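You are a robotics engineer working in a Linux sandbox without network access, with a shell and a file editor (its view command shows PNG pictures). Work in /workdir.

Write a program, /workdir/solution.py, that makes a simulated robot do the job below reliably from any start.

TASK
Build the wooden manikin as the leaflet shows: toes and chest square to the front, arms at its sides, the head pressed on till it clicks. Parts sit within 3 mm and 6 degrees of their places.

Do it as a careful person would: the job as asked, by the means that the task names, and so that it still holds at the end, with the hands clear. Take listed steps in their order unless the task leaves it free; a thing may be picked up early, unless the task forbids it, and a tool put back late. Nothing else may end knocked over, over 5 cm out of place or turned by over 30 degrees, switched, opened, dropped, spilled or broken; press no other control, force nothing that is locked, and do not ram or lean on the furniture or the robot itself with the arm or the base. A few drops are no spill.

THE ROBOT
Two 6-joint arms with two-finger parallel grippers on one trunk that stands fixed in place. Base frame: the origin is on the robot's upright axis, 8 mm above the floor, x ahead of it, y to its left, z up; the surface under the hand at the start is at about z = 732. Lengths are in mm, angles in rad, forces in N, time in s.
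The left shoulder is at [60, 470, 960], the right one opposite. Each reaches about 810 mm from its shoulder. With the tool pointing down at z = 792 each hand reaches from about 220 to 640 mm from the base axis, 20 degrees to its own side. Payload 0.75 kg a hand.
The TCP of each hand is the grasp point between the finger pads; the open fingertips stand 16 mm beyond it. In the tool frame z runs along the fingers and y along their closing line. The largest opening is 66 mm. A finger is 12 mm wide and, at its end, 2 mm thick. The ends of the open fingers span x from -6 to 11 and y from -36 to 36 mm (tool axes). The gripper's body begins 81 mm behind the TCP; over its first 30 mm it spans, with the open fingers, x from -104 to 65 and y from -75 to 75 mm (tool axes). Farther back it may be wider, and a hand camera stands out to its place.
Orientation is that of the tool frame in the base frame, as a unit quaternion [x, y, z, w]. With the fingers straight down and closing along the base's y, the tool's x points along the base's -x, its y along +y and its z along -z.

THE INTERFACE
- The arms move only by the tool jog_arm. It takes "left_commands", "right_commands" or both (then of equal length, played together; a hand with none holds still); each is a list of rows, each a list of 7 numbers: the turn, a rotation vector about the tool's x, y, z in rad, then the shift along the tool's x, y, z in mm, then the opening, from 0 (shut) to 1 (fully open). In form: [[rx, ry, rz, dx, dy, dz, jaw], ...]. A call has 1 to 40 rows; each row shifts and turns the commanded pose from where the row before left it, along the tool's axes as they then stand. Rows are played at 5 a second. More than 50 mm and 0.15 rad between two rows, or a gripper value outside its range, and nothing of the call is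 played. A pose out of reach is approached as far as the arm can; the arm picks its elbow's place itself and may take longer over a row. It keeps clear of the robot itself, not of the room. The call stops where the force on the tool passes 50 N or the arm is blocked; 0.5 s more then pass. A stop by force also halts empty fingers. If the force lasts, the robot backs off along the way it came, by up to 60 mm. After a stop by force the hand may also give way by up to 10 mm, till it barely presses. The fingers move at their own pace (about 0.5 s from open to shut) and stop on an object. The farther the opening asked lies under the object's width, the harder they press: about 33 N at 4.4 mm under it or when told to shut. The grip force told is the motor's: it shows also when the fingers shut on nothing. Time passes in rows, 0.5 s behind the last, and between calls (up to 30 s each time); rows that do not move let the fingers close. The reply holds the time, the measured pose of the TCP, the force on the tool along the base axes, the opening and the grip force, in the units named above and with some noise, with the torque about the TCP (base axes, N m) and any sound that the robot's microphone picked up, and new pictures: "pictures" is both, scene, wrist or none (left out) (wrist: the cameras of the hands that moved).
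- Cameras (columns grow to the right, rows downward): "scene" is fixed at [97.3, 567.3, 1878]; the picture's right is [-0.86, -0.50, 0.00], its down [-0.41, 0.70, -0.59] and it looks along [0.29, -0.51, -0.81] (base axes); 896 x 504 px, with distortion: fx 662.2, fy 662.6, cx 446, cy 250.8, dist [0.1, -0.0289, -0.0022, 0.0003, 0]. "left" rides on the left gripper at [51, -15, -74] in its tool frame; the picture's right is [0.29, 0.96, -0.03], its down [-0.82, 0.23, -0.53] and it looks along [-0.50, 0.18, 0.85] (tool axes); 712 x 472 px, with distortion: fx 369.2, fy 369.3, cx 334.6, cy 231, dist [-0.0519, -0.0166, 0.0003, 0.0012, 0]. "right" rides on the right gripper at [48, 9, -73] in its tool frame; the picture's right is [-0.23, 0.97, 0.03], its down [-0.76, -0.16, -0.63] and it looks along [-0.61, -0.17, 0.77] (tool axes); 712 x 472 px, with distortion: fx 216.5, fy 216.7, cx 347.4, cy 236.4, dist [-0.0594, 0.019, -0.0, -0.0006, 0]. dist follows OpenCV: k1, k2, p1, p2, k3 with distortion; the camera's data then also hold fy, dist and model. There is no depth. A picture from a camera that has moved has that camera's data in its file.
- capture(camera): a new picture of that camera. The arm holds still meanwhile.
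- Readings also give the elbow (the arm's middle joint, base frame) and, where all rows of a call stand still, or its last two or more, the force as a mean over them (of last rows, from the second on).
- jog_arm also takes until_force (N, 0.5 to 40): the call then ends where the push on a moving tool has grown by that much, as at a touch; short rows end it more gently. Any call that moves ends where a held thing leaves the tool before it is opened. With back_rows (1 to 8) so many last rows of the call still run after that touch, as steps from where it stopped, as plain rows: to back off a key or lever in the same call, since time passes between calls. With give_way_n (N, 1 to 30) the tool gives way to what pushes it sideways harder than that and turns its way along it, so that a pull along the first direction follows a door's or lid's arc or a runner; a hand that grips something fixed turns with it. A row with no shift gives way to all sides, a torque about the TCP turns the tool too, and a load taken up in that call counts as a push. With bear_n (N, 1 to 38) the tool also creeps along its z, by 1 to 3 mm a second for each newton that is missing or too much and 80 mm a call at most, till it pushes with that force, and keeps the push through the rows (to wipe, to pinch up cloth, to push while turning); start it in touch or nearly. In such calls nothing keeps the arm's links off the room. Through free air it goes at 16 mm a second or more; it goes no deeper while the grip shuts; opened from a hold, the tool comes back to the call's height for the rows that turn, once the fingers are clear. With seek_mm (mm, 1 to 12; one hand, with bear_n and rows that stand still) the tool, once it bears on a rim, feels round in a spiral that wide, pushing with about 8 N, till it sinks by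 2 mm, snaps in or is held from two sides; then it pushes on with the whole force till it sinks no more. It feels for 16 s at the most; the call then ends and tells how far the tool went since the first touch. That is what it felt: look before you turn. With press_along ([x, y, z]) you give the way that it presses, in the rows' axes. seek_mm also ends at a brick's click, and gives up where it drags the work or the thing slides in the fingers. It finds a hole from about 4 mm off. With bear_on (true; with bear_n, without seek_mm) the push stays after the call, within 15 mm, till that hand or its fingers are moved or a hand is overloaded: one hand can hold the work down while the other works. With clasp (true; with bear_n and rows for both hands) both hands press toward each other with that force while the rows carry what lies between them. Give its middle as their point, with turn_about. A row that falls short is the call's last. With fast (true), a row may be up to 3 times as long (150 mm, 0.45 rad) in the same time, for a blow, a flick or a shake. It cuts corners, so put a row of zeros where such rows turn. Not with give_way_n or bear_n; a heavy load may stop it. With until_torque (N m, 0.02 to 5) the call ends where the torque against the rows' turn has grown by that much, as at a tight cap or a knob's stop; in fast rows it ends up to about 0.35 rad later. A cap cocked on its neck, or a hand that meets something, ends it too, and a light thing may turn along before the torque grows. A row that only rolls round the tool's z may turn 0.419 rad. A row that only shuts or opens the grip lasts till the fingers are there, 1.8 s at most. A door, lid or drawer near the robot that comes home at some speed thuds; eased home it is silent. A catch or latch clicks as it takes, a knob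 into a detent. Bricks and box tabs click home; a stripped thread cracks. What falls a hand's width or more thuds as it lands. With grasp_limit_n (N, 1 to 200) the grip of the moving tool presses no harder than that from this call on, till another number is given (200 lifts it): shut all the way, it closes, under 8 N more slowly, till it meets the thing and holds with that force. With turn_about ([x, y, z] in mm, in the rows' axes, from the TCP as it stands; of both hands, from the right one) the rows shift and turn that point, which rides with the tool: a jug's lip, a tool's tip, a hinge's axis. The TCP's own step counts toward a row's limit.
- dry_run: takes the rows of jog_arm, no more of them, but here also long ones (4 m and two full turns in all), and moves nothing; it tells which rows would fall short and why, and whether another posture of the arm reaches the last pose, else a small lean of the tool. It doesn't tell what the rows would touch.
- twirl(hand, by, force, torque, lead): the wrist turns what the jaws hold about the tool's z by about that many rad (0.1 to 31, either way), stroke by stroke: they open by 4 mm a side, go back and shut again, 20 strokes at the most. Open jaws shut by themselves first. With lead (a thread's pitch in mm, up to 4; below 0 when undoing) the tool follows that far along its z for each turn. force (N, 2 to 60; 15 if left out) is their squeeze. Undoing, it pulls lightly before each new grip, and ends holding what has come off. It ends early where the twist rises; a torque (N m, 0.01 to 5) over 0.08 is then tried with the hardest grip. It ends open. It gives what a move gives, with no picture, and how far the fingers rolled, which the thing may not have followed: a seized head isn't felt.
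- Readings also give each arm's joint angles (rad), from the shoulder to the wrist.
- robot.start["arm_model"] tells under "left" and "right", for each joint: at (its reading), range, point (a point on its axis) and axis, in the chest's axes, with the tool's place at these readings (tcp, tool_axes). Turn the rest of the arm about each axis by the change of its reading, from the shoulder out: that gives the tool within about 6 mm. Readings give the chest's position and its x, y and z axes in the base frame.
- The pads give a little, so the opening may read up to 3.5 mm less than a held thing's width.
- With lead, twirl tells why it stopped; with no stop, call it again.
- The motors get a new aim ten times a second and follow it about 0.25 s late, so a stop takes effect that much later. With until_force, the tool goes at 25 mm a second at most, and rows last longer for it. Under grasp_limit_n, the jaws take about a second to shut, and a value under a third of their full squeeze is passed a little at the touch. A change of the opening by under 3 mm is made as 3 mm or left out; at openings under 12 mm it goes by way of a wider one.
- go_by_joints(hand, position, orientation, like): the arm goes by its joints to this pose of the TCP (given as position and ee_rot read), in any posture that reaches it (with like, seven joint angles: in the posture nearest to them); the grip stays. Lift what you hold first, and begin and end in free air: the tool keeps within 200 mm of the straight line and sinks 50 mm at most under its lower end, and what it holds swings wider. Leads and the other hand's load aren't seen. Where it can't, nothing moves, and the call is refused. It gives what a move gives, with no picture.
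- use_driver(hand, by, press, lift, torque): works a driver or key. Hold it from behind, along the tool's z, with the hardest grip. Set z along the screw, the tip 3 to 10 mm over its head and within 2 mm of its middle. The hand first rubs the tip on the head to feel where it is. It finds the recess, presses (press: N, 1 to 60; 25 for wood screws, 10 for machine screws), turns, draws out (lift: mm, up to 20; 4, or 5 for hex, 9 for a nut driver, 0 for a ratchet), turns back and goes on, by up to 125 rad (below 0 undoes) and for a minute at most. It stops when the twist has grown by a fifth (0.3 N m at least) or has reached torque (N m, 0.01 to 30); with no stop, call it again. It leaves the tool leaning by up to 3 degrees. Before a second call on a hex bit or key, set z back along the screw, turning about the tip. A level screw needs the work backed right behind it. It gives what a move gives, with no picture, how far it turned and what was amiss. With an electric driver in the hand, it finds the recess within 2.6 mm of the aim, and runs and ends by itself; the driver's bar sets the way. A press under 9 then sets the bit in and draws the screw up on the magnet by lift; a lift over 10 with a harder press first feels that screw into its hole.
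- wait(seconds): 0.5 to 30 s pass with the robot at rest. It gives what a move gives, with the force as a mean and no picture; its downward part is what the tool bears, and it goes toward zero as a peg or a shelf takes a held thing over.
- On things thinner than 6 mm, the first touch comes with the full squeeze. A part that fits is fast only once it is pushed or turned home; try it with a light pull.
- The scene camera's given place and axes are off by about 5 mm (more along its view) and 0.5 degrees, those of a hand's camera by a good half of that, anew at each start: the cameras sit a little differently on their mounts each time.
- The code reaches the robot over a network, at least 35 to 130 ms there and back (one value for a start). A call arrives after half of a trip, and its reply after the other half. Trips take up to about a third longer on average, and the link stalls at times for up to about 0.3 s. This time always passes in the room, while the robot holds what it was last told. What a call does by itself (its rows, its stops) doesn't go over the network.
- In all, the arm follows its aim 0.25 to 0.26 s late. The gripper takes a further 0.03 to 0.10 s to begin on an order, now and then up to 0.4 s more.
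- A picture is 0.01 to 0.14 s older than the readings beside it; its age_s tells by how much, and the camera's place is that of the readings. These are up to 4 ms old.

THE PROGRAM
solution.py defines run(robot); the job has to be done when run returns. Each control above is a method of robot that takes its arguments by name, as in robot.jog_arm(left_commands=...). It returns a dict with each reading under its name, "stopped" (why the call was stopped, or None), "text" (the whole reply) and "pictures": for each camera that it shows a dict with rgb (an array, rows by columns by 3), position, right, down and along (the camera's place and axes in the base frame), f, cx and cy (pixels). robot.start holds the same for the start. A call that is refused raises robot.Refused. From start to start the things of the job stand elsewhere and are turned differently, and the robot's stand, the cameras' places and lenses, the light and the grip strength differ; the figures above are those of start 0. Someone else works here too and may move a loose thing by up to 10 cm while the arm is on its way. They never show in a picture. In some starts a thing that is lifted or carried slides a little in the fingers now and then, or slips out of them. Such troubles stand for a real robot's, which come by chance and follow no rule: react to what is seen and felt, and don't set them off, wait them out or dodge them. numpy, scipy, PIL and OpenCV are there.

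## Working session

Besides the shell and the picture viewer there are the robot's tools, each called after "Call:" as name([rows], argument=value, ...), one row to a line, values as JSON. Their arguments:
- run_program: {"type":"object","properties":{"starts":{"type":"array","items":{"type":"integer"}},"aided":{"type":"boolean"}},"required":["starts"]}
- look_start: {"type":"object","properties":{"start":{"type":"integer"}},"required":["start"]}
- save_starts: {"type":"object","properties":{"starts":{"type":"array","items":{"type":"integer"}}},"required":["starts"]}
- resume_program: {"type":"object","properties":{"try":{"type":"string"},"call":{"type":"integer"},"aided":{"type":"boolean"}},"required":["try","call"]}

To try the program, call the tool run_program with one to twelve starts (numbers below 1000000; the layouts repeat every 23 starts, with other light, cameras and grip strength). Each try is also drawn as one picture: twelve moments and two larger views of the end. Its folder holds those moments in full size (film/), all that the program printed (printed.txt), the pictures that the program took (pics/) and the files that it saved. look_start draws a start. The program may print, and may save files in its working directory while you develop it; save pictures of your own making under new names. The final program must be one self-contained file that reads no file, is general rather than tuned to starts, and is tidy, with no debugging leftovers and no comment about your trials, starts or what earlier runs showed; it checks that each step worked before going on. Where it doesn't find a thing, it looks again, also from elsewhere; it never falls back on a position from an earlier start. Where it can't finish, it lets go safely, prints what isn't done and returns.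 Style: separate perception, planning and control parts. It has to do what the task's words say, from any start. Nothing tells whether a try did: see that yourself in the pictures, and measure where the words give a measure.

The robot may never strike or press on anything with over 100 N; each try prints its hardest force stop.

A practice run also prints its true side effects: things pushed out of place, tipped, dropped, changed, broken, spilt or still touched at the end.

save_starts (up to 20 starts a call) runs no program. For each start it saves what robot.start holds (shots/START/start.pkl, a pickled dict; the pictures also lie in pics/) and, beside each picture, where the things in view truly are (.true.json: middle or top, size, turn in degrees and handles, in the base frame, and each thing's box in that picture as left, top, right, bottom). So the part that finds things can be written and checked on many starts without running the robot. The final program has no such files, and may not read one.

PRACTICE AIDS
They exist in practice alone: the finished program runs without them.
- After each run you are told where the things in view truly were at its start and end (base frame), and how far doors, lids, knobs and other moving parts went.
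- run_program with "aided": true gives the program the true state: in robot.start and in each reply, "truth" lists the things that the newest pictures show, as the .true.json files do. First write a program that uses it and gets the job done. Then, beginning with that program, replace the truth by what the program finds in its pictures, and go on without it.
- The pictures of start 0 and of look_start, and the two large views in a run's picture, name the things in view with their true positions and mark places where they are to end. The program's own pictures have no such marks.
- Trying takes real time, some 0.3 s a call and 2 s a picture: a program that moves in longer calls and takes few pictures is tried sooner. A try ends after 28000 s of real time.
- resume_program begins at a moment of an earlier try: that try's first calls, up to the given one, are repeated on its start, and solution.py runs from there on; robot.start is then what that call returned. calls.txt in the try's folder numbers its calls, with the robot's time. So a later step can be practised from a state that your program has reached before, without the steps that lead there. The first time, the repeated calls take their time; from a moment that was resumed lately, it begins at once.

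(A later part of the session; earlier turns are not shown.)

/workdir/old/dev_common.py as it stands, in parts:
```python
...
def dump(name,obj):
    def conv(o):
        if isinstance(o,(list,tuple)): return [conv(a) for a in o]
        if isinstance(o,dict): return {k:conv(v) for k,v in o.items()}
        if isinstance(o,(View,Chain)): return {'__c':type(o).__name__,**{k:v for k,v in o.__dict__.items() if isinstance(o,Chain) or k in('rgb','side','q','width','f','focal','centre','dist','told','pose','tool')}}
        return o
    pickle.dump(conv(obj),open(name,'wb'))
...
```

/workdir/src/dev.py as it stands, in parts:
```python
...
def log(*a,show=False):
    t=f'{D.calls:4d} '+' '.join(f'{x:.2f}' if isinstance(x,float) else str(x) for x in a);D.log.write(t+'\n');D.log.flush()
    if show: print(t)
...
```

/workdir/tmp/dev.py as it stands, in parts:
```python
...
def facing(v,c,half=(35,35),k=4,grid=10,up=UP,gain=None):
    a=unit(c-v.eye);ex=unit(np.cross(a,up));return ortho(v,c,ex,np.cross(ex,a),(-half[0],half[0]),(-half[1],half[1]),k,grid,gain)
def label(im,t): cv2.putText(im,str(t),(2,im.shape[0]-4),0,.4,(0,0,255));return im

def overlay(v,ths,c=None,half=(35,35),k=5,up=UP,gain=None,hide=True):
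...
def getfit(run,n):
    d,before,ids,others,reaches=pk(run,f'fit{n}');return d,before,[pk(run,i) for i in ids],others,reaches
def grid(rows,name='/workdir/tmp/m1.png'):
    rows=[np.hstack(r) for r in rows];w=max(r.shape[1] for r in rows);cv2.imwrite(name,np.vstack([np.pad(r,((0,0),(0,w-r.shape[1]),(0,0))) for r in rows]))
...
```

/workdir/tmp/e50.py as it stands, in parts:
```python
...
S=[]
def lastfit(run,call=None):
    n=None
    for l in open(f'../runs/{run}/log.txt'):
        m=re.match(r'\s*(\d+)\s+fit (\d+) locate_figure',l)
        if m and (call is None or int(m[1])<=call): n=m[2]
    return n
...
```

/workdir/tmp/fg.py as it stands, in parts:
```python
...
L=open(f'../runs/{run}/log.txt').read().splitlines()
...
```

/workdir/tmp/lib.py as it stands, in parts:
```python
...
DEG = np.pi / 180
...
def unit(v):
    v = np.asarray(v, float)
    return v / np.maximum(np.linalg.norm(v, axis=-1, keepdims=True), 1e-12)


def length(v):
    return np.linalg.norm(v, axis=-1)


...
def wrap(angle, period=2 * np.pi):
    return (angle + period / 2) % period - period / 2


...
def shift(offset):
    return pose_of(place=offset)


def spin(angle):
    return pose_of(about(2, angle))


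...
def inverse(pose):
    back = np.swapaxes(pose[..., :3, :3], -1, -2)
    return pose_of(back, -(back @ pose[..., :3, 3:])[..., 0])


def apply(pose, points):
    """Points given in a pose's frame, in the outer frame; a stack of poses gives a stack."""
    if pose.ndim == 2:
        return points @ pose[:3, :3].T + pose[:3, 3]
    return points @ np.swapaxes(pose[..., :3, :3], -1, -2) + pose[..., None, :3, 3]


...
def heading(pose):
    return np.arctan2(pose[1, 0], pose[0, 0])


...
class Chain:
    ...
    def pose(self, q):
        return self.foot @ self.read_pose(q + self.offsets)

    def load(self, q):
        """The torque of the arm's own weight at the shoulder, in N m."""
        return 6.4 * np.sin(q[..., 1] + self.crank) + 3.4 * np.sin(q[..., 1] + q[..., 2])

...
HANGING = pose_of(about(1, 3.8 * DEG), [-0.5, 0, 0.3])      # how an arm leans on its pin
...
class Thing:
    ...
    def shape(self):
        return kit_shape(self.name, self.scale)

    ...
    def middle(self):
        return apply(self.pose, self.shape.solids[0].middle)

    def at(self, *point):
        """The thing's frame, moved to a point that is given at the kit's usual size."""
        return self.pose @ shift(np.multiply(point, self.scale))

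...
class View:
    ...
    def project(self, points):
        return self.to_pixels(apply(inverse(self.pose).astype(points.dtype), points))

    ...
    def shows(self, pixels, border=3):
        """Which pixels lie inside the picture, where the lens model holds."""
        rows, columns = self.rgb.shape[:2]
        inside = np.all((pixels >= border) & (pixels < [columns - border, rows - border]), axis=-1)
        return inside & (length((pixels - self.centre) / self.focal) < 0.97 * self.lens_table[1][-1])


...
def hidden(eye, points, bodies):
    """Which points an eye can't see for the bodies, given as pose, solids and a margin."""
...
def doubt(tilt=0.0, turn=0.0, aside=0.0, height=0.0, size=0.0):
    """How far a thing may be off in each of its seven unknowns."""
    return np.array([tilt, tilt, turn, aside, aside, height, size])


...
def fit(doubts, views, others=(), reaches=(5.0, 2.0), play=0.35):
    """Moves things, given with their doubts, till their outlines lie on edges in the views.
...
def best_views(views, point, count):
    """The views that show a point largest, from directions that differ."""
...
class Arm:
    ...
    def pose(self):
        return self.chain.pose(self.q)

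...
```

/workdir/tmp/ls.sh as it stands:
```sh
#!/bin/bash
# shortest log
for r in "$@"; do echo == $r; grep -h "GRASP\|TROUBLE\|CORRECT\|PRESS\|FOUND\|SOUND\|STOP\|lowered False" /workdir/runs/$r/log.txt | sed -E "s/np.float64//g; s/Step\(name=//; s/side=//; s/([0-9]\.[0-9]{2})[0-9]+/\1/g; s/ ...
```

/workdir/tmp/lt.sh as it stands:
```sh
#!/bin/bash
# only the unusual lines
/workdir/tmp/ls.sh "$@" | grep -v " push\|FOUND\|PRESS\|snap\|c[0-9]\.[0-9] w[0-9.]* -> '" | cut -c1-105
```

Call:
run_program(starts=[252,250,249,253])

```text
start 252: the program ran to its end; ended at 2147 s after 1188 calls; force stops 0; side effects: none; picture: runs/060_start252/film.png
truly, at the start (base frame, mm): manikin plinth middle [299.0, -104.0, 821.0], turned -75.0 degrees; manikin shin middle [543.0, -211.0, 780.0], turned -143.0 degrees; manikin thigh middle [451.0, 87.0, 781.0], turned 156.0 degrees; manikin shin middle [438.0, -237.0, 780.0], turned 87.0 degrees; manikin thigh middle [361.0, -236.0, 781.0], turned -38.0 degrees; hip block middle [603.0, 35.0, 795.0], turned 82.0 degrees; waist ball middle [444.0, -76.0, 761.0], turned 79.0 degrees; chest block middle [430.0, -421.0, 767.0], turned -9.0 degrees; manikin arm middle [548.0, 57.0, 817.0], turned -95.0 degrees; manikin arm middle [497.0, -314.0, 817.0], turned -95.0 degrees; manikin head middle [472.0, -284.0, 764.0], turned 17.0 degrees; manikin board middle [446.0, -135.0, 809.0], turned -95.0 degrees
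truly, at the end (base frame, mm): manikin plinth middle [352.0, -111.0, 823.0], turned -74.0 degrees; manikin shin middle [344.0, -125.0, 797.0], turned -74.0 degrees; manikin thigh middle [349.0, -100.0, 851.0], turned 70.0 degrees; manikin shin middle [339.0, -104.0, 797.0], turned -72.0 degrees; manikin thigh middle [355.0, -122.0, 851.0], turned -173.0 degrees; hip block middle [352.0, -112.0, 929.0], turned 106.0 degrees; waist ball middle [352.0, -112.0, 916.0], turned 102.0 degrees; chest block middle [352.0, -112.0, 945.0], turned -76.0 degrees; manikin arm middle [359.0, -142.0, 909.0], turned -75.0 degrees; manikin arm middle [344.0, -81.0, 909.0], turned 107.0 degrees; manikin head middle [352.0, -111.0, 989.0], turned -88.0 degrees; teal t-shirt middle [596.0, -551.0, 781.0], its own corners (two of the hem, then the upper outer ends) [[536.0, -551.0, 750.0], [590.0, -548.0, 749.0], [626.0, -653.0, 749.0], [550.0, -471.0, 749.0]], the middle of its top edge [681.0, -564.0, 751.0], 19% lying open
 375 INSPECTED True shin+ 0.4, shin- 2.3 
 646 STOP stopped in row 4 (right hand): the held thing left the tool; the commanded pose is now the measured one
trouble: the right arm stopped in row 4 (right hand): the held thing left the tool; the commanded pose is now the measured one
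1035 SOUND heard: snap
1188 INSPECTED True arm+ -0.3, arm- 0.0, chest -1.8, shin+ 0.6, shin- 2.0 
done: the manikin is built and its head has clicked
1188 END 3700s

start 250: the program ran to its end; ended at 2731 s after 1412 calls; force stops 0; side effects: none; picture: runs/060_start250/film.png
truly, at the start (base frame, mm): manikin plinth middle [448.0, -10.0, 832.0], turned -103.0 degrees; manikin shin middle [491.0, 79.0, 785.0], turned -5.0 degrees; manikin thigh middle [501.0, 230.0, 786.0], turned 1.0 degrees; manikin shin middle [321.0, -81.0, 754.0], turned -6.0 degrees; manikin thigh middle [545.0, -247.0, 786.0], turned -38.0 degrees; hip block middle [385.0, 234.0, 812.0], turned -164.0 degrees; waist ball middle [355.0, 154.0, 754.0], turned -128.0 degrees; chest block middle [613.0, -182.0, 781.0], turned -92.0 degrees; manikin arm middle [600.0, 202.0, 825.0], turned -93.0 degrees; manikin arm middle [560.0, -203.0, 825.0], turned -93.0 degrees; manikin head middle [525.0, -191.0, 767.0], turned 32.0 degrees; manikin board middle [497.0, -10.0, 816.0], turned -93.0 degrees
truly, at the end (base frame, mm): manikin plinth middle [449.0, -10.0, 832.0], turned -102.0 degrees; manikin shin middle [440.0, 5.0, 803.0], turned -103.0 degrees; manikin thigh middle [452.0, 2.0, 862.0], turned -113.0 degrees; manikin shin middle [435.0, -19.0, 803.0], turned -102.0 degrees; manikin thigh middle [446.0, -22.0, 862.0], turned -5.0 degrees; hip block middle [449.0, -9.0, 947.0], turned 79.0 degrees; waist ball middle [449.0, -9.0, 932.0], turned 172.0 degrees; chest block middle [449.0, -9.0, 965.0], turned -101.0 degrees; manikin arm middle [443.0, -42.0, 925.0], turned -100.0 degrees; manikin arm middle [455.0, 25.0, 925.0], turned 80.0 degrees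; manikin head middle [449.0, -9.0, 1012.0], turned -141.0 degrees
trouble: the right arm finds no free way
 347 INSPECTED True shin+ -0.8, shin- -1.4 
trouble: the chest is not seen where it should be
trouble: the arm is not seen where it should be
1094 SOUND heard: snap
1412 INSPECTED True arm+ 1.4, arm- 1.3, chest 1.2, shin+ -0.7, shin- -0.9 
done: the manikin is built and its head has clicked
1412 END 4017s

start 249: the program ran to its end; ended at 2244 s after 1264 calls; force stops 0; side effects: none; picture: runs/060_start249/film.png
truly, at the start (base frame, mm): manikin plinth middle [305.0, -39.0, 817.0], turned -144.0 degrees; manikin shin middle [574.0, 158.0, 770.0], turned -77.0 degrees; manikin thigh middle [394.0, 170.0, 772.0], turned 141.0 degrees; manikin shin middle [440.0, -76.0, 770.0], turned -138.0 degrees; manikin thigh middle [456.0, -10.0, 772.0], turned 103.0 degrees; hip block middle [433.0, 47.0, 797.0], turned -167.0 degrees; waist ball middle [555.0, -340.0, 739.0], turned -130.0 degrees; chest block middle [558.0, -108.0, 766.0], turned -34.0 degrees; manikin arm middle [539.0, 135.0, 810.0], turned -95.0 degrees; manikin arm middle [483.0, -267.0, 810.0], turned -95.0 degrees; manikin head middle [482.0, -204.0, 753.0], turned -54.0 degrees; manikin board middle [428.0, -73.0, 801.0], turned -95.0 degrees; teal t-shirt middle [565.0, -507.0, 768.0], its own corners (two of the hem, then the upper outer ends) [[505.0, -504.0, 737.0], [559.0, -503.0, 737.0], [590.0, -610.0, 737.0], [523.0, -425.0, 737.0]], the middle of its top edge [649.0, -524.0, 739.0], 19% lying open
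truly, at the end (base frame, mm): manikin plinth middle [342.0, -35.0, 817.0], turned -147.0 degrees; manikin shin middle [346.0, -18.0, 789.0], turned -148.0 degrees; manikin thigh middle [352.0, -28.0, 847.0], turned 0.0 degrees; manikin shin middle [325.0, -31.0, 789.0], turned -148.0 degrees; manikin thigh middle [331.0, -42.0, 847.0], turned 90.0 degrees; hip block middle [341.0, -35.0, 932.0], turned -146.0 degrees; waist ball middle [341.0, -35.0, 917.0], turned -48.0 degrees; chest block middle [342.0, -35.0, 950.0], turned 33.0 degrees; manikin arm middle [313.0, -54.0, 910.0], turned -144.0 degrees; manikin arm middle [370.0, -16.0, 910.0], turned 39.0 degrees; manikin head middle [341.0, -35.0, 997.0], turned -84.0 degrees; teal t-shirt middle [565.0, -507.0, 768.0], its own corners (two of the hem, then the upper outer ends) [[505.0, -504.0, 737.0], [559.0, -504.0, 737.0], [590.0, -611.0, 737.0], [523.0, -425.0, 737.0]], the middle of its top edge [649.0, -525.0, 739.0], 19% lying open; shirt basket middle [561.0, -518.0, 763.0], turned -96.0 degrees
 417 INSPECTED True shin+ -0.5, shin- -1.3 
1059 SOUND heard: snap
1264 INSPECTED True arm+ 1.6, arm- 1.7, chest 0.0, shin+ -1.0, shin- -0.9 
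done: the manikin is built and its head has clicked
1264 END 3440s

start 253: the program ran to its end; ended at 2452 s after 1307 calls; force stops 0; side effects: mk arm1 is still touched; picture: runs/060_start253/film.png
truly, at the start (base frame, mm): manikin plinth middle [421.0, -61.0, 818.0], turned -104.0 degrees; manikin shin middle [391.0, 151.0, 761.0], turned -43.0 degrees; manikin thigh middle [598.0, 37.0, 772.0], turned 158.0 degrees; manikin shin middle [455.0, -206.0, 771.0], turned 115.0 degrees; manikin thigh middle [604.0, -185.0, 772.0], turned 153.0 degrees; hip block middle [536.0, 5.0, 798.0], turned 74.0 degrees; waist ball middle [519.0, 92.0, 750.0], turned -75.0 degrees; chest block middle [532.0, 179.0, 767.0], turned -41.0 degrees; manikin arm middle [636.0, 127.0, 811.0], turned -99.0 degrees; manikin arm middle [552.0, -269.0, 811.0], turned -99.0 degrees; manikin head middle [558.0, -166.0, 765.0], turned 160.0 degrees; manikin board middle [511.0, -72.0, 802.0], turned -99.0 degrees
truly, at the end (base frame, mm): manikin plinth middle [422.0, -59.0, 818.0], turned -105.0 degrees; manikin shin middle [414.0, -44.0, 790.0], turned -105.0 degrees; manikin thigh middle [425.0, -47.0, 848.0], turned 92.0 degrees; manikin shin middle [407.0, -68.0, 790.0], turned -105.0 degrees; manikin thigh middle [418.0, -71.0, 848.0], turned -157.0 degrees; hip block middle [422.0, -59.0, 933.0], turned 77.0 degrees; waist ball middle [422.0, -58.0, 918.0], turned -75.0 degrees; chest block middle [422.0, -59.0, 950.0], turned -105.0 degrees; manikin arm middle [413.0, -91.0, 910.0], turned -108.0 degrees; manikin arm middle [429.0, -26.0, 910.0], turned 86.0 degrees; manikin head middle [422.0, -59.0, 998.0], turned 45.0 degrees; manikin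 board middle [511.0, -71.0, 802.0], turned -99.0 degrees; manikin leaflet middle [802.0, -135.0, 865.0], turned -96.0 degrees
 330 INSPECTED True shin+ 0.6, shin- -0.6 
trouble: the arm does not go onto its pin
trouble: the head is not seen where it should be
1132 SOUND heard: snap
1307 EXC TimeoutError() work:2603 advance:2570 inspect:2554 correct:2537 reseat:2299 grasp:2080 set_jaw:1933 send:1838 _call:2662
1307 END 4804s
```

```bash
cd /workdir/tmp; for r in 252 250 249 253; do echo == $r; grep CHECKPOINT ../runs/060_start$r/log.txt | sed -n '1p;$p'; grep -c MEET ../runs/060_start$r/log.txt; done; ./lt.sh 060_start253; ./lt.sh 060_start249 | tail -12
```

```text
== 252
 180 CHECKPOINT 293.40 471s cpu 168s
1188 CHECKPOINT 2147.20 3700s cpu 278s
0
== 250
 181 CHECKPOINT 309.70 393s cpu 80s
1412 CHECKPOINT 2731.40 4017s cpu 343s
0
== 249
 180 CHECKPOINT 305.20 361s cpu 62s
1264 CHECKPOINT 2244.30 3440s cpu 197s
0
== 253
 180 CHECKPOINT 305.60 379s cpu 78s
1220 CHECKPOINT 2271.00 4374s cpu 245s
0
== 060_start253
 622 G arm left c15.7 w15.1 -> None
 695 lowered False h13.7 a0.8 turn-0.1 tilt0.5 [ 2.1 -1.4 7. ]
 722 lowered False h14.3 a1.0 turn-0.1 tilt0.5 [ 2.6 -0.9 7.2]
 752 lowered False h13.6 a1.5 turn-0.3 tilt0.5 [1.6 0.2 6.1]
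 764 lowered False h13.9 a1.4 turn-0.5 tilt0.4 [0.9 0. 5.4]
 776 lowered False h13.2 a0.6 turn0.2 tilt0.7 [-3. -3.6 4.9]
 776 TROUBLE the arm does not go onto its pin deliver put thread
 799 lowered False h13.6 a1.0 turn-0.2 tilt0.4 [-0.5 -2.3 6.7]
 811 lowered False h13.2 a0.2 turn-0.0 tilt0.4 [-1.1 -1.7 5.2]
 823 lowered False h13.4 a0.4 turn-0.1 tilt0.4 [0.2 0.2 4.8]
 835 lowered False h12.5 a1.2 turn-0.2 tilt0.5 [ 1.8 -0.4 8.2]
 847 lowered False h11.4 a1.2 turn-0.0 tilt0.7 [1.1 0.2 6.7]
 860 lowered False h12.7 a1.1 turn0.1 tilt0.7 [-0.3 -0.6 3.4]
 891 G arm right c10.2 w15.1 -> 'arm', -1)
 959 G head right c14.3 w26.3 -> None
 966 TROUBLE the head is not seen where it should be fetch grasp reach require_seen
1023 G head right c19.9 w26.3 -> ((148.16), (-32.12), 10.0)
1192 CORRECT chest 0 h-0.2 a0.3 turn-11.2 tilt0.6 
1261 CORRECT arm 1 h0.6 a0.7 turn13.4 tilt4.3 
1289 CORRECT arm -1 h0.8 a1.9 turn11.9 tilt4.0 
== 060_start249
 180 G plinth right c0.8 w27.6 -> [-31.52 -88.33 10. ]
 294 CORRECT shin -1 h0.5 a0.4 turn-4.1 tilt0.0 
 533 G hip left c13.0 w33.4 -> 'hip', 0)
 609 lowered False h15.8 a1.8 turn-2.1 tilt2.6 [-3.4 9.2 3.6]
 780 G arm left c14.4 w15.1 -> None
 920 lowered False h4.0 a0.8 turn-0.1 tilt0.4 [4.2 7.5 2.9]
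 935 G head right c19.9 w26.4 -> ((190.34), (-24.22), 10.0)
1119 CORRECT arm -1 h0.2 a0.6 turn-3.8 tilt4.3 
1191 CORRECT chest 0 h-0.5 a2.3 turn-3.4 tilt0.6 
```

```bash
cd /workdir/tmp; ./lt.sh 060_start250; ./lt.sh 060_start252; cat fg.py
```

```text
== 060_start250
 276 TROUBLE the right arm finds no free way fetch deliver put thread measure_held watch rest go find_rou
 587 G chest right c10.4 w28.8 -> 'chest', 0)
 594 TROUBLE the chest is not seen where it should be fetch grasp reach require_seen
 651 G chest right c14.0 w32.9 -> 'chest', 0)
 707 G arm left c12.2 w11.0 -> None
 800 G arm right c19.0 w12.6 -> ((70.21), (-84.32), 10.0)
 852 TROUBLE the arm is not seen where it should be fetch deliver locate_on_seat require_seen
 909 G arm right c15.2 w11.1 -> None
 995 G head right c18.4 w26.3 -> None
1154 CORRECT arm 1 h0.3 a0.7 turn5.8 tilt3.8 
1214 CORRECT chest 0 h-0.6 a0.4 turn-3.1 tilt0.2 
1282 CORRECT arm 1 h0.4 a0.8 turn5.4 tilt3.8 
1351 CORRECT arm -1 h0.2 a0.7 turn-2.9 tilt3.9 
== 060_start252
 180 G plinth right c0.1 w25.4 -> [ -15.12 -102.33 10. ]
 501 G hip right c20.2 w3.3 -> 'hip', 0)
 627 G chest right c11.7 w22.1 -> None
 646 STOP stopped in row 4 (right hand): the held thing left the tool; the commanded pose is now the meas
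 646 TROUBLE the right arm stopped in row 4 (right hand): the held thing left the tool; the commanded pos
 707 G chest right c13.9 w33.8 -> None
 838 lowered False h13.1 a1.1 turn-0.0 tilt0.5 [ 0.2 -4.4 10.5]
1095 CORRECT arm 1 h0.2 a0.5 turn-9.8 tilt4.0 
1115 CORRECT arm -1 h-0.1 a0.6 turn22.6 tilt4.2 
from dev import *
import re
run=sys.argv[1]
L=open(f'../runs/{run}/log.txt').read().splitlines()
prev=None
for i,l in enumerate(L):
    m=re.match(r'\s*(\d+)\s+fit (\d+) locate_figure',l)
    if 'TWIST' in l or 'CORRECT chest' in l: print('      ',l[:62])
    if m:
        if prev==m[1]:
            d,b,ids,others,_=pickle.load(open(f'../runs/{run}/fit{m[2]}.pkl','rb'));T=list(d);F=inverse(shift(T[0].pose[:3,3])@spin(heading(T[0].pose)))
            print(m[1],*[f"{t.name}{np.sign((F@t.pose)[0,3]):+.0f} {wrap(heading(F@t.pose),np.pi)/DEG:.1f}|" for t in T if t.name in('chest','arm')])
        prev=m[1]
```

```bash
cd /workdir/tmp; sed -n '/SOUND/,$p' ../runs/060_start249/log.txt | grep -v "locate_figure\|push" | cut -c1-170; python3 fg.py 060_start249; grep locate_figure ../runs/060_start249/log.txt | tail -1 | cut -c1-40; cat > d7.py <<'EOF'
from dev import *
run=sys.argv[1];L=[l for l in open(f'../runs/{run}/log.txt') if 'locate_figure' in l];n=L[int(sys.argv[2]) if len(sys.argv)>2 else -1].split()[2]
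d,b,V,others,_=getfit(run,n);T=list(d);rows=[]
for t in T:
    if t.name=='arm':
        print(heading(t.pose)/DEG,t.middle,t.support,heading(T[0].pose)/DEG)
        B=best_views(V,t.middle,5);rows.append([label(overlay(v,[t]+[u for u in T if u.name=='chest'],c=t.at(5,0,7)[:3,3],half=(20,20),k=7),f'{v.side} {length(v.eye-t.middle):.0f}') for v in B])
grid(rows)
EOF
python3 d7.py 060_start249
```

```text
1059 SOUND heard: snap
1078   fit 265 locate_on_seat rll plinth s0.84 n235 r[ 0.   0.  -0.5] d[-0.3  0.3  0. ]
1078   fit 266 locate_on_seat rll head s0.72 n252 r[-0.2  0.2 -0.9] d[-0.3 -0.4 -0.7] hip s0.64 n83 r[0.3 0.1 1.9] d[-0.2  0.5  0.2]
1078 PLACED head 0 h-0.9 a0.8 turn-0.0 tilt0.3 2693s 
1078 CHECKPOINT 1873.40 2693s cpu 147s
1119   fit_from 21 shin 0.65 609
1119   fit_from 21 shin 0.62 652
1119   fit_from 21 chest 0.57 514
1119   fit_from 21 arm 0.61 862
1119   fit_from 21 arm 0.67 786
1119 CORRECT arm -1 h0.2 a0.6 turn-3.8 tilt4.3 
1119 GRASP arm left cost 5.6 w12.0 at [374. -20. 964.] dir [-0.26 -0.91 -0.33] -> Step(name='arm', side=-1)
1126   fit 269 reach ll arm s0.76 n302 r[ 0.  -0.1 -1.2] d[-0.2  1.2  0.3]
1130   fit 270 reach lll arm s0.76 n427 r[ 0.  -0.1  0.5] d[-0.  -0.3 -0.4]
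1136  closed 10.80 err [ 0.8  -0.16  0.05]
1146   fit 271 locate_held lrr arm s0.68 n346 r[ 0.9 -0.1  0.2] d[ 0.2 -0.4  0.2]
1146   fit 272 locate_on_seat lrr plinth s0.00 n0 r[0. 0. 0.] d[0. 0. 0.]
1146   fit 273 locate_on_seat lrr arm s0.68 n343 r[-0.   0.   0.3] d[ 0.  -0.2  0.2] chest s0.64 n203 r[ 0.8 -0.9  0.8] d[ 1.6  0.9 -0.4]
1146  measured h0.5 a1.5 turn-4.0 tilt3.7 rise 16.93
1150 INSPECTED False arm+ 0.5, arm- 0.1, chest -0.1, shin+ -1.1, shin- -0.7 
1150 CHECKPOINT 2019.00 3045s cpu 165s
1191   fit_from 21 shin 0.69 510
1191   fit_from 21 shin 0.67 532
1191   fit_from 21 chest 0.56 567
1191   fit_from 21 arm 0.65 865
1191   fit_from 21 arm 0.65 847
1191 CORRECT chest 0 h-0.5 a2.3 turn-3.4 tilt0.6 
1191 GRASP chest right cost 1.6 w28.7 at [349. -36. 952.] dir [ 0.44  0.24 -0.87] -> Step(name='chest', side=0)
1198   fit 276 reach rr chest s0.55 n238 r[0.7 0.3 0.1] d[-0.  -0.9 -0.2]
1202   fit 277 reach rrr chest s0.60 n320 r[-0.2  0.3  0.1] d[-0.4  0.4 -0.2]
1206  closed 28.00 err [ 0.26 -1.93 -1.29]
1216   fit 278 locate_held rll chest s0.56 n241 r[ 0.8  1.  -0.4] d[ 0.1 -0.8  0.6]
1216   fit 279 locate_on_seat rll plinth s0.81 n348 r[0.  0.  0.3] d[-0.5 -0.6 -0.1]
1216   fit 280 locate_on_seat rll chest s0.55 n239 r[-0.   0.3 -0.3] d[ 1.   0.2 -0.1] hip s0.57 n170 r[0.9 0.6 0.1] d[ 0.3 -0.2  0.6]
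1216  measured h-1.0 a2.4 turn-3.9 tilt1.6 rise 61.51
1223 INSPECTED False arm+ -0.1, arm- 0.2, chest 0.5, shin+ -1.6, shin- -1.4 
1223 CHECKPOINT 2162.90 3358s cpu 182s
1264   fit_from 21 shin 0.64 613
1264   fit_from 21 shin 0.66 546
1264   fit_from 21 chest 0.58 584
1264   fit_from 21 arm 0.67 827
1264   fit_from 21 arm 0.63 765
1264 INSPECTED True arm+ 1.6, arm- 1.7, chest 0.0, shin+ -1.0, shin- -0.9 
1264 CHECKPOINT 2244.30 3440s cpu 197s
1264 CHECKPOINT 2244.30 3440s cpu 197s
1264 END 3440s
417
1119 chest-1 -0.9| arm+1 1.8| arm-1 -3.6|
1191 chest-1 -3.4| arm+1 0.3| arm-1 0.4|
       1191 CORRECT chest 0 h-0.5 a2.3 turn-3.4 tilt0.6 
1264 chest+1 0.0| arm+1 2.2| arm-1 2.0|
1264   fit 282 locate_figure llllllrrrrr
-144.75720824326908 [322.91 -52.81 964.45] 0.6688649287650039 -146.92803915687693
35.0330684053441 [373.6  -20.18 964.36] 0.6205607122803924 -146.92803915687693
```

View /workdir/tmp/m1.png

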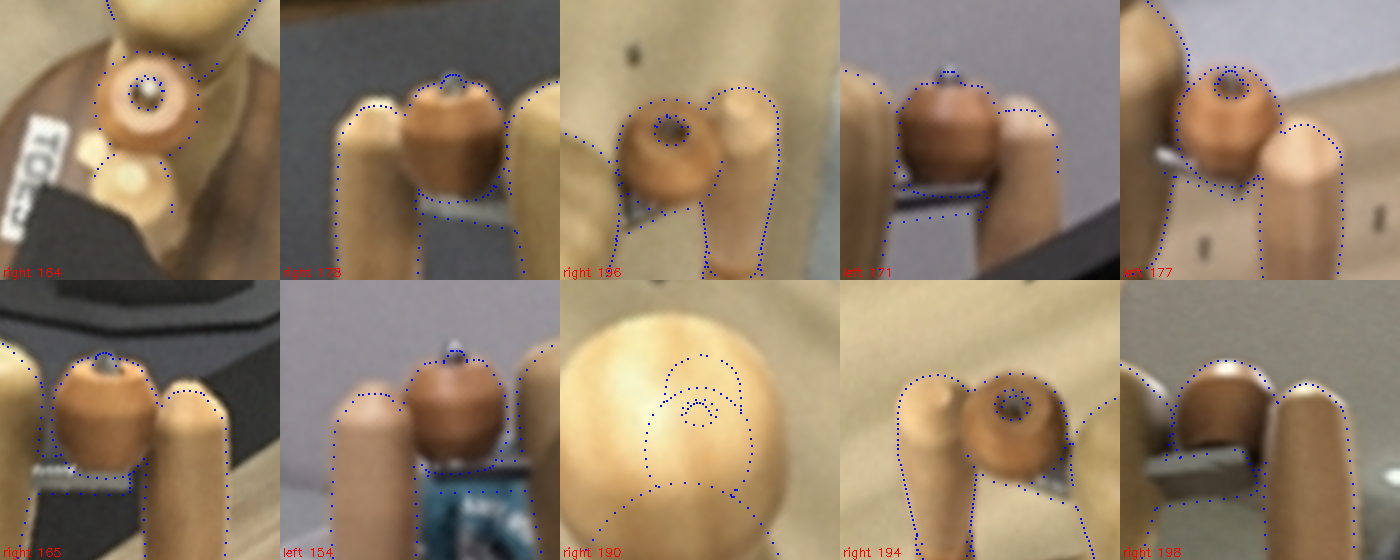

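```bash
cd /workdir/tmp; ls ../runs/060_start249 | grep -v "^v[0-9]\|^fit\|^ck"; grep -l "truly" ../runs/05[5-7]*/* 2>/dev/null | head -3; ls -t *.py | head -30 | tr '\n' ' '; grep -ln "055_start235" *.py
```

```text
calls.txt
film
film.png
log.txt
pics
printed.txt
scene.pkl
solution.py
survey180.pkl
survey94.pkl
trace.pkl
d7.py lib.py e.py d6.py d5.py d4.py d3.py d2.py d1.py e50.py s16.py s15.py fg.py z5.py z7.py z6.py z4.py z3.py z2.py z1.py e48.py s14.py s10.py e47.py s13.py e46.py s12.py e45.py h7.py e44.py e50.py
```

```bash
cd /workdir/tmp; cat e50.py | head -40; echo ----; cat z5.py | head -40; grep -l "TRUE" ../runs/*/log.txt | tr '\n' ' '
```

```text
from dev import *
import re
S=[]
def lastfit(run,call=None):
    n=None
    for l in open(f'../runs/{run}/log.txt'):
        m=re.match(r'\s*(\d+)\s+fit (\d+) locate_figure',l)
        if m and (call is None or int(m[1])<=call): n=m[2]
    return n
for run,t in (('055_start235',(1,0,-1)),('055_start237',(-3,2,-2)),('055_start239',(-1,-5,-1)),('055_start240',(1,0,-2))): S.append((run,lastfit(run),t))
S.append(('048_start230',lastfit('048_start230',1472),(9,8,0)))
for run in ('049_start230','051_start230'):
    seen=set()
    for l in open(f'../runs/{run}/log.txt'):
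        m=re.match(r'\s*(\d+) CORRECT.*TRUE arm\+ (\S+), arm- (\S+), chest (\S+),',l)
        if m and (n:=lastfit(run,int(m[1]))) and n not in seen: seen.add(n);S.append((run,n,tuple(float(x) for x in m.groups()[1:])))
R=[]
for run,n,t in S:
    d,b,V,others,_=getfit(run,n);T=list(d)
    def est():
        F=inverse(shift(T[0].pose[:3,3])@spin(heading(T[0].pose)));C=[x for x in T if x.name=='chest'][0];o=[]
        for a in sorted([x for x in T if x.name=='arm'],key=lambda a:-(F@a.pose)[0,3]):
            p=min((C.at(s*29.5,0,35.75)[:3,3] for s in(1,-1)),key=lambda p:length(p-a.middle))
            v=F[:3,:3]@(a.at(12.6,0,-5)[:3,3]-p);v2=F[:3,:3]@(a.at(14,0,-30)[:3,3]-a.middle)
            o.append([wrap(heading(F@a.pose),np.pi)/DEG,np.arctan(v[1]/v[0])/DEG,np.arctan(v2[1]/v2[0])/DEG])
        return np.array(o)-np.array(t[:2])[:,None]
    e0=est()
    A=[x for x in T if x.name=='arm']
    for a in A: fit({a:doubt(.02,.1,1,1)},V,others,(1.5,1.2,1.2),0.7)
    e1=est();R.append(np.c_[e0,e1]);print(run,t,R[-1].round(1).tolist())
R=np.concatenate(R);print(R.mean(0),np.sqrt((R**2).mean(0)))
----
from dev import *
j=pk('047_start248','ck912');rig=j.rig;sc=j.scene;L,R=rig.arms
def tr(a,g,room):
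    t=time.time()
    try: p=find_route(a,g,room);return len(p),room.arm_gaps(a,p,a.front)[:5].round(),round(time.time()-t,1)
    except NoWay: return 'NOWAY',round(time.time()-t,1),room.arm_gaps(a,np.array([a.q,g]),a.front)
print(tr(R,rest_posture(R),rig.room(R)))
ch=np.random.default_rng(1);res=[]
for a in rig.arms:
  for b in rig.arms: b.q=rest_posture(b)
  room=rig.room(a)
  for part in sc.figure[1:]+sc.loose:
    st=part_stations({a:rig.room(a,part)},part,2.)[0]
    for g in list(st.choice)[:3]:
        a.q=a.chain.solve(st.tools[g,0]@shift(-UP*APPROACH));a.width=st.grips.widths[g]+10
        r=tr(a,rest_posture(a),room);res.append(r)
        if r[0]=='NOWAY' or r[-1]>1: print(a.side,part.name,r)
print(len(res),np.mean([r[0] for r in res if r[0]!='NOWAY']))
print([ (p[2,:3].round(2),p[2,3].round(1)) for p in resting_poses('shin',1.)])
../runs/035_start8/log.txt ../runs/036_start8/log.txt ../runs/037_start14/log.txt ../runs/037_start2/log.txt ../runs/049_start230/log.txt ../runs/051_start230/log.txt ../runs/052_start230/log.txt ../runs/053_start230/log.txt ../runs/054_start230/log.txt 
```

```bash
cd /workdir/tmp; sed -n '1,/^R=\[\]/p' e50.py > e51.py; cat >> e51.py <<'EOF'
for run,t in (('060_start252',(-1,1,-2)),('060_start250',(2,2,1)),('060_start249',(3,6,0))): S.append((run,lastfit(run),t))
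for run,n,t in S:
    d,b,V,others,_=getfit(run,n);T=list(d)
    F=inverse(shift(T[0].pose[:3,3])@spin(heading(T[0].pose)))
    for a,tt in zip(sorted([x for x in T if x.name=='arm'],key=lambda a:-(F@a.pose)[0,3]),t):
        cov=[(o.pose,o.shape.solids,0.) for o in T if o is not a]
        ry=np.array([abs(unit(v.eye-a.middle)@T[0].pose[:3,1]) for v in V])
        vis=np.array([v.shows(v.project(a.middle),10) and not hidden(v.eye,a.middle[None],v.hands+cov)[0] for v in V])
        res=np.array([v.f/length(v.eye-a.middle) for v in V])
        info=(vis*(ry<.5)*res**2).sum();e=[wrap(heading(F@a.pose),np.pi)/DEG-tt]
        for lim in (.45,.7):
            W=[v for v,k in zip(V,vis&(ry<lim)) if k];tw=replace(a)
            if W: fit({tw:doubt(.02,.1,1,1)},W,[o for o in T if o is not a],(1.8,1.8),0.7)
            e.append(wrap(heading(F@tw.pose),np.pi)/DEG-tt)
        R.append([info,(vis&(ry<.45)).sum(),tt,*e]);print(run,np.round(R[-1],1))
R=np.array(R);k=R[:,0]>np.median(R[:,0]);print(np.sqrt((R[k,3:]**2).mean(0)),np.sqrt((R[~k,3:]**2).mean(0)))
EOF
python3 e51.py
```

```text
055_start235 [ 0.  0.  1. -0. -0. -0.]
055_start235 [ 0.   0.   0.  -0.6 -0.6 -0.6]
055_start237 [ 0.   0.  -3.   0.4  0.4  0.4]
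055_start237 [0. 0. 2. 0. 0. 0.]
055_start239 [ 0.   0.  -1.   0.4  0.4  0.4]
055_start239 [ 0.   0.  -5.   2.6  2.6  2.6]
055_start240 [ 0.   0.   1.  -0.8 -0.8 -0.8]
055_start240 [ 0.  0.  0. -0. -0. -0.]
048_start230 [0.  0.  9.  0.7 0.7 0.7]
048_start230 [ 0.   0.   8.  -1.9 -1.9 -1.9]
049_start230 [0.  0.  9.  0.4 0.4 0.4]
049_start230 [ 0.   0.   8.  -1.9 -1.9 -1.9]
051_start230 [0.  0.  9.  0.4 0.4 0.4]
051_start230 [ 0.   0.   8.  -1.7 -1.7 -1.7]
051_start230 [ 0.   0.   7.  -0.6 -0.6 -0.6]
051_start230 [ 0.   0.  13.  -0.8 -0.8 -0.8]
051_start230 [0.  0.  0.  2.1 2.1 2.1]
051_start230 [ 0.   0.   8.  -3.2 -3.2 -3.2]
060_start252 [ 0.   0.  -1.   0.4  0.4  0.4]
060_start252 [ 0.   0.   1.  -0.9 -0.9 -0.9]
060_start250 [ 0.  0.  2. -1. -1. -1.]
060_start250 [ 0.   0.   2.  -0.2 -0.2 -0.2]
060_start249 [ 0.   0.   3.  -0.8 -0.8 -0.8]
060_start249 [ 0.  0.  6. -4. -4. -4.]
[nan nan nan] [1.5 1.5 1.5]/workdir/tmp/e51.py:33: RuntimeWarning: Mean of empty slice.
  R=np.array(R);k=R[:,0]>np.median(R[:,0]);print(np.sqrt((R[k,3:]**2).mean(0)),np.sqrt((R[~k,3:]**2).mean(0)))
numpy/_core/_methods.py:136: RuntimeWarning: invalid value encountered in divide
  ret = um.true_divide(
```

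```bash
cd /workdir/tmp; sed -i 's/hidden(v.eye,a.middle\[None\]/hidden(v.eye,a.at(8,0,10)[None,:3,3]/' e51.py; python3 e51.py
```

```text
055_start235 [12.5  6.   1.  -0.   0.4  0.4]
055_start235 [ 8.1  3.   0.  -0.6 -0.5 -0.7]
055_start237 [ 5.8  5.  -3.   0.4  0.   0.4]
055_start237 [6.6 5.  2.  0.  0.6 0.7]
055_start239 [ 6.3  3.  -1.   0.4  1.4  0.8]
055_start239 [ 5.8  4.  -5.   2.6  4.   2.7]
055_start240 [ 3.3  0.   1.  -0.8 -0.8 -1. ]
055_start240 [ 7.4  2.   0.  -0.  -0.1  0. ]
048_start230 [ 2.6  2.   9.   0.7 -0.5 -0.2]
048_start230 [ 5.2  2.   8.  -1.9 -2.9 -1.8]
049_start230 [ 2.5  2.   9.   0.4 -0.6 -0.8]
049_start230 [ 5.1  2.   8.  -1.9 -2.8 -1.7]
051_start230 [ 2.6  2.   9.   0.4 -0.6 -0.5]
051_start230 [ 5.1  2.   8.  -1.7 -3.1 -2. ]
051_start230 [ 6.3  4.   7.  -0.6 -1.4 -0.9]
051_start230 [ 3.7  3.  13.  -0.8 -0.5 -0.5]
051_start230 [6.1 4.  0.  2.1 1.3 2. ]
051_start230 [ 3.4  3.   8.  -3.2 -2.6 -3.7]
060_start252 [ 3.5  2.  -1.   0.4  0.3  1. ]
060_start252 [ 8.9  5.   1.  -0.9 -1.2 -1. ]
060_start250 [ 4.8  2.   2.  -1.  -0.6 -0.9]
060_start250 [11.3  3.   2.  -0.2  0.5 -0.4]
060_start249 [ 5.9  4.   3.  -0.8 -0.3 -0. ]
060_start249 [ 4.8  4.   6.  -4.  -3.6 -3.3]
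[1.06 1.42 1.12] [1.83 1.98 1.8 ]
```

```bash
cd /workdir/tmp; cat > e52.py <<'EOF'
from dev import *
run,n,side,tt=sys.argv[1],sys.argv[2],int(sys.argv[3]),float(sys.argv[4])
d,b,V,others,_=getfit(run,n);T=list(d)
F=inverse(shift(T[0].pose[:3,3])@spin(heading(T[0].pose)))
a=sorted([x for x in T if x.name=='arm'],key=lambda a:-(F@a.pose)[0,3])[side];O=[o for o in T if o is not a]
cov=[(o.pose,o.shape.solids,0.) for o in O]
W=[v for v in V if v.shows(v.project(a.middle),10) and not hidden(v.eye,a.at(8,0,10)[None,:3,3],v.hands+cov)[0] and abs(unit(v.eye-a.middle)@T[0].pose[:3,1])<.6][:5]
tw=replace(a);lim=a.at(12,0,0)[:3,3];tw.pose=shift(lim)@spin(tt*DEG-wrap(heading(F@a.pose),np.pi))@shift(-lim)@a.pose
fit({tw:doubt(.02,0,1,1)},V,O,(1.8,1.8),.7);print(tw.support,a.support,(F@a.pose)[:3],(F@tw.pose)[:3],sep='\n')
C=[o for o in O if o.name=='chest'][0];print([apply(F,C.at(s*29.5,0,28.5)[:3,3]) for s in(1,-1)])
for v in W:
    t=replace(a);fit({t:doubt(.02,.1,1,1)},[v],O,(1.8,1.8),.7);print(v.side,wrap(heading(F@t.pose),np.pi)/DEG)
grid([[label(overlay(v,[t],c=a.at(6,0,2)[:3,3],half=(17,17),k=8.5),f'{v.side} {length(v.eye-a.middle):.0f}') for v in W] for t in(a,tw)]+[[facing(v,a.at(6,0,2)[:3,3],(17,17),8.5,0) for v in W]])
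EOF
python3 e52.py 060_start249 282 1 6
```

```text
0.631644643017603
0.6205607122803924
[[ -1.     0.03  -0.07 -29.87]
 [ -0.03  -1.     0.01   0.3 ]
 [ -0.07   0.02   1.   212.61]]
[[ -0.99   0.1   -0.07 -30.01]
 [ -0.1   -0.99   0.     0.62]
 [ -0.07   0.01   1.   212.52]]
[array([-30.38,   0.3 , 212.28]), array([ 30.16,   0.32, 212.62])]
left 1.4126580703248781
left 3.2548376563618513
left 3.0635522561493422
right 2.7725406649445965
right 3.2699423449465232
```

View /workdir/tmp/m1.png

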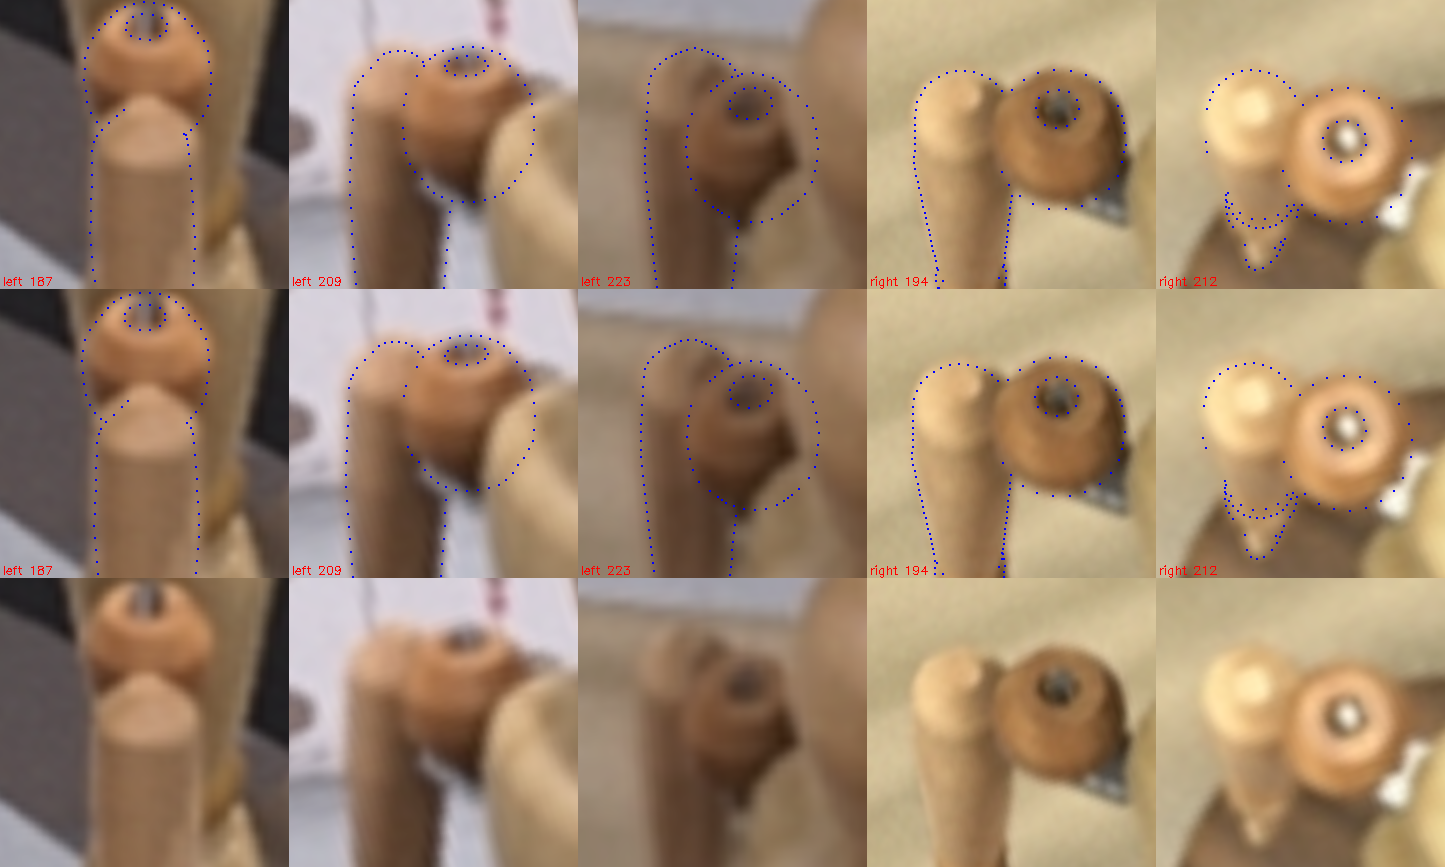

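```bash
cd /workdir/tmp; sed -n '1,/^R=\[\]/p' e50.py > e53.py; cat >> e53.py <<'EOF'
S=[s for s in S if s[0]!='049_start230'];del S[5]
for run,t in (('060_start252',(-1,1,-2)),('060_start250',(2,2,1)),('060_start249',(3,6,0))): S.append((run,lastfit(run),t))
def turned_at(p,c,a): return shift(c)@spin(a)@shift(-c)@p
for run,n,t in S[int(sys.argv[1])::2]:
    d,b,V,others,_=getfit(run,n);T=list(d)
    F=inverse(shift(T[0].pose[:3,3])@spin(heading(T[0].pose)));C=[x for x in T if x.name=='chest'][0]
    for a,tt in zip(sorted([x for x in T if x.name=='arm'],key=lambda a:-(F@a.pose)[0,3]),t):
        O=[o for o in T if o is not a];H=lambda x:wrap(heading(F@x.pose),np.pi)/DEG-tt
        p=min((C.at(s*29.5,0,35.5)[:3,3] for s in(1,-1)),key=lambda p:length(p-a.middle))
        e=[H(a),H(a)-0.04*np.clip(apply(inverse(a.pose),p)[1],-1,1)/DEG]
        for plumb in (0,1):
            hs=np.arange(-8,9,2.);sup=[]
            for h in hs:
                tw=replace(a,pose=turned_at(a.pose,a.at(10,0,0)[:3,3],h*DEG))
                if plumb:
                    c=tw.at(14,0,-30)[:3,3];tw.pose=spin(heading(tw.pose))@HANGING;tw.pose=shift(c-tw.at(14,0,-30)[:3,3])@tw.pose
                fit({tw:doubt(.002 if plumb else .02,0,1,1)},V,O,(1.8,1.8),.7);sup.append(tw.support)
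            c=np.polyfit(hs,sup,2);e.append(H(a)-c[1]/2/c[0])
        ee=[]
        for h in(-5,5):
            tw=replace(a,pose=turned_at(a.pose,a.at(10,0,0)[:3,3],h*DEG));fit({tw:doubt(.02,.3,1,1)},V,O,(1.8,1.8,1.8),.7);ee.append(H(tw))
        print(run,tt,np.round(e+ee,1),'side tilt',round(a.pose[2,1]/DEG,1),flush=True);R.append(e+[np.mean(ee)])
pickle.dump(R,open(f'r{sys.argv[1]}.pkl','wb'))
EOF
python3 e53.py 0 > o1.txt & python3 e53.py 1 > o2.txt; wait; cat o1.txt o2.txt; python3 -c "
import pickle,numpy as np;R=np.array(pickle.load(open('r0.pkl','rb'))+pickle.load(open('r1.pkl','rb')));print(np.sqrt((R**2).mean(0)),abs(R).max(0))"
```

```text
055_start235 1 [-0.  -0.7  0.8  1.1  0.7  0.9] side tilt 0.2
055_start235 0 [-0.6 -1.4 -1.2 -2.7 -1.  -0.9] side tilt -0.8
055_start239 -1 [ 0.4  0.7 -0.1 -0.4 -0.1 -0. ] side tilt -0.2
055_start239 -5 [2.6 2.  2.1 2.3 2.5 2.6] side tilt -0.2
048_start230 9 [ 0.7  0.3 -0.2 -0.1  0.4  0.5] side tilt 0.4
048_start230 8 [-1.9 -1.4 -1.1 -0.  -2.  -1.6] side tilt 0.7
051_start230 0.0 [2.1 1.3 1.7 1.5 2.1 2.1] side tilt -0.2
051_start230 8.0 [-3.2 -2.3 -3.1 -2.9 -3.2 -2.6] side tilt 0.4
060_start250 2 [-1.  -0.6 -0.6 -0.7 -0.8 -0.6] side tilt 0.0
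060_start250 2 [-0.2 -0.7 -0.2 -0.2 -0.5 -0.4] side tilt -0.1
055_start237 -3 [ 0.4  0.5  0.1 -0.1  0.7  0.9] side tilt -0.2
055_start237 2 [0.  0.1 0.5 0.8 0.1 0.6] side tilt 0.5
055_start240 1 [-0.8 -0.5 -1.  -0.6 -0.6 -0.6] side tilt 0.3
055_start240 0 [-0.   0.   0.3  0.3 -0.4 -0.2] side tilt -0.1
051_start230 7.0 [-0.6 -0.5 -0.5 -0.3 -0.9 -0.6] side tilt 0.4
051_start230 13.0 [-0.8 -0.3 -0.6 -0.1 -0.8 -0.4] side tilt 0.7
060_start252 -1 [ 0.4  0.7 -0.2  0.2  0.1  0.1] side tilt -0.1
060_start252 1 [-0.9 -1.  -0.1 -0.1 -1.1 -0.9] side tilt 0.2
060_start249 3 [-0.8 -1.4 -1.6 -1.4 -1.4 -1. ] side tilt 0.1
060_start249 6 [-4.  -4.2 -3.5 -2.2 -3.9 -3.3] side tilt 0.9
[1.53159627 1.39746853 1.36552634 1.29075301 1.45769869] [4.03889244 4.23808876 3.4952711  2.94495101 3.58024556]
```

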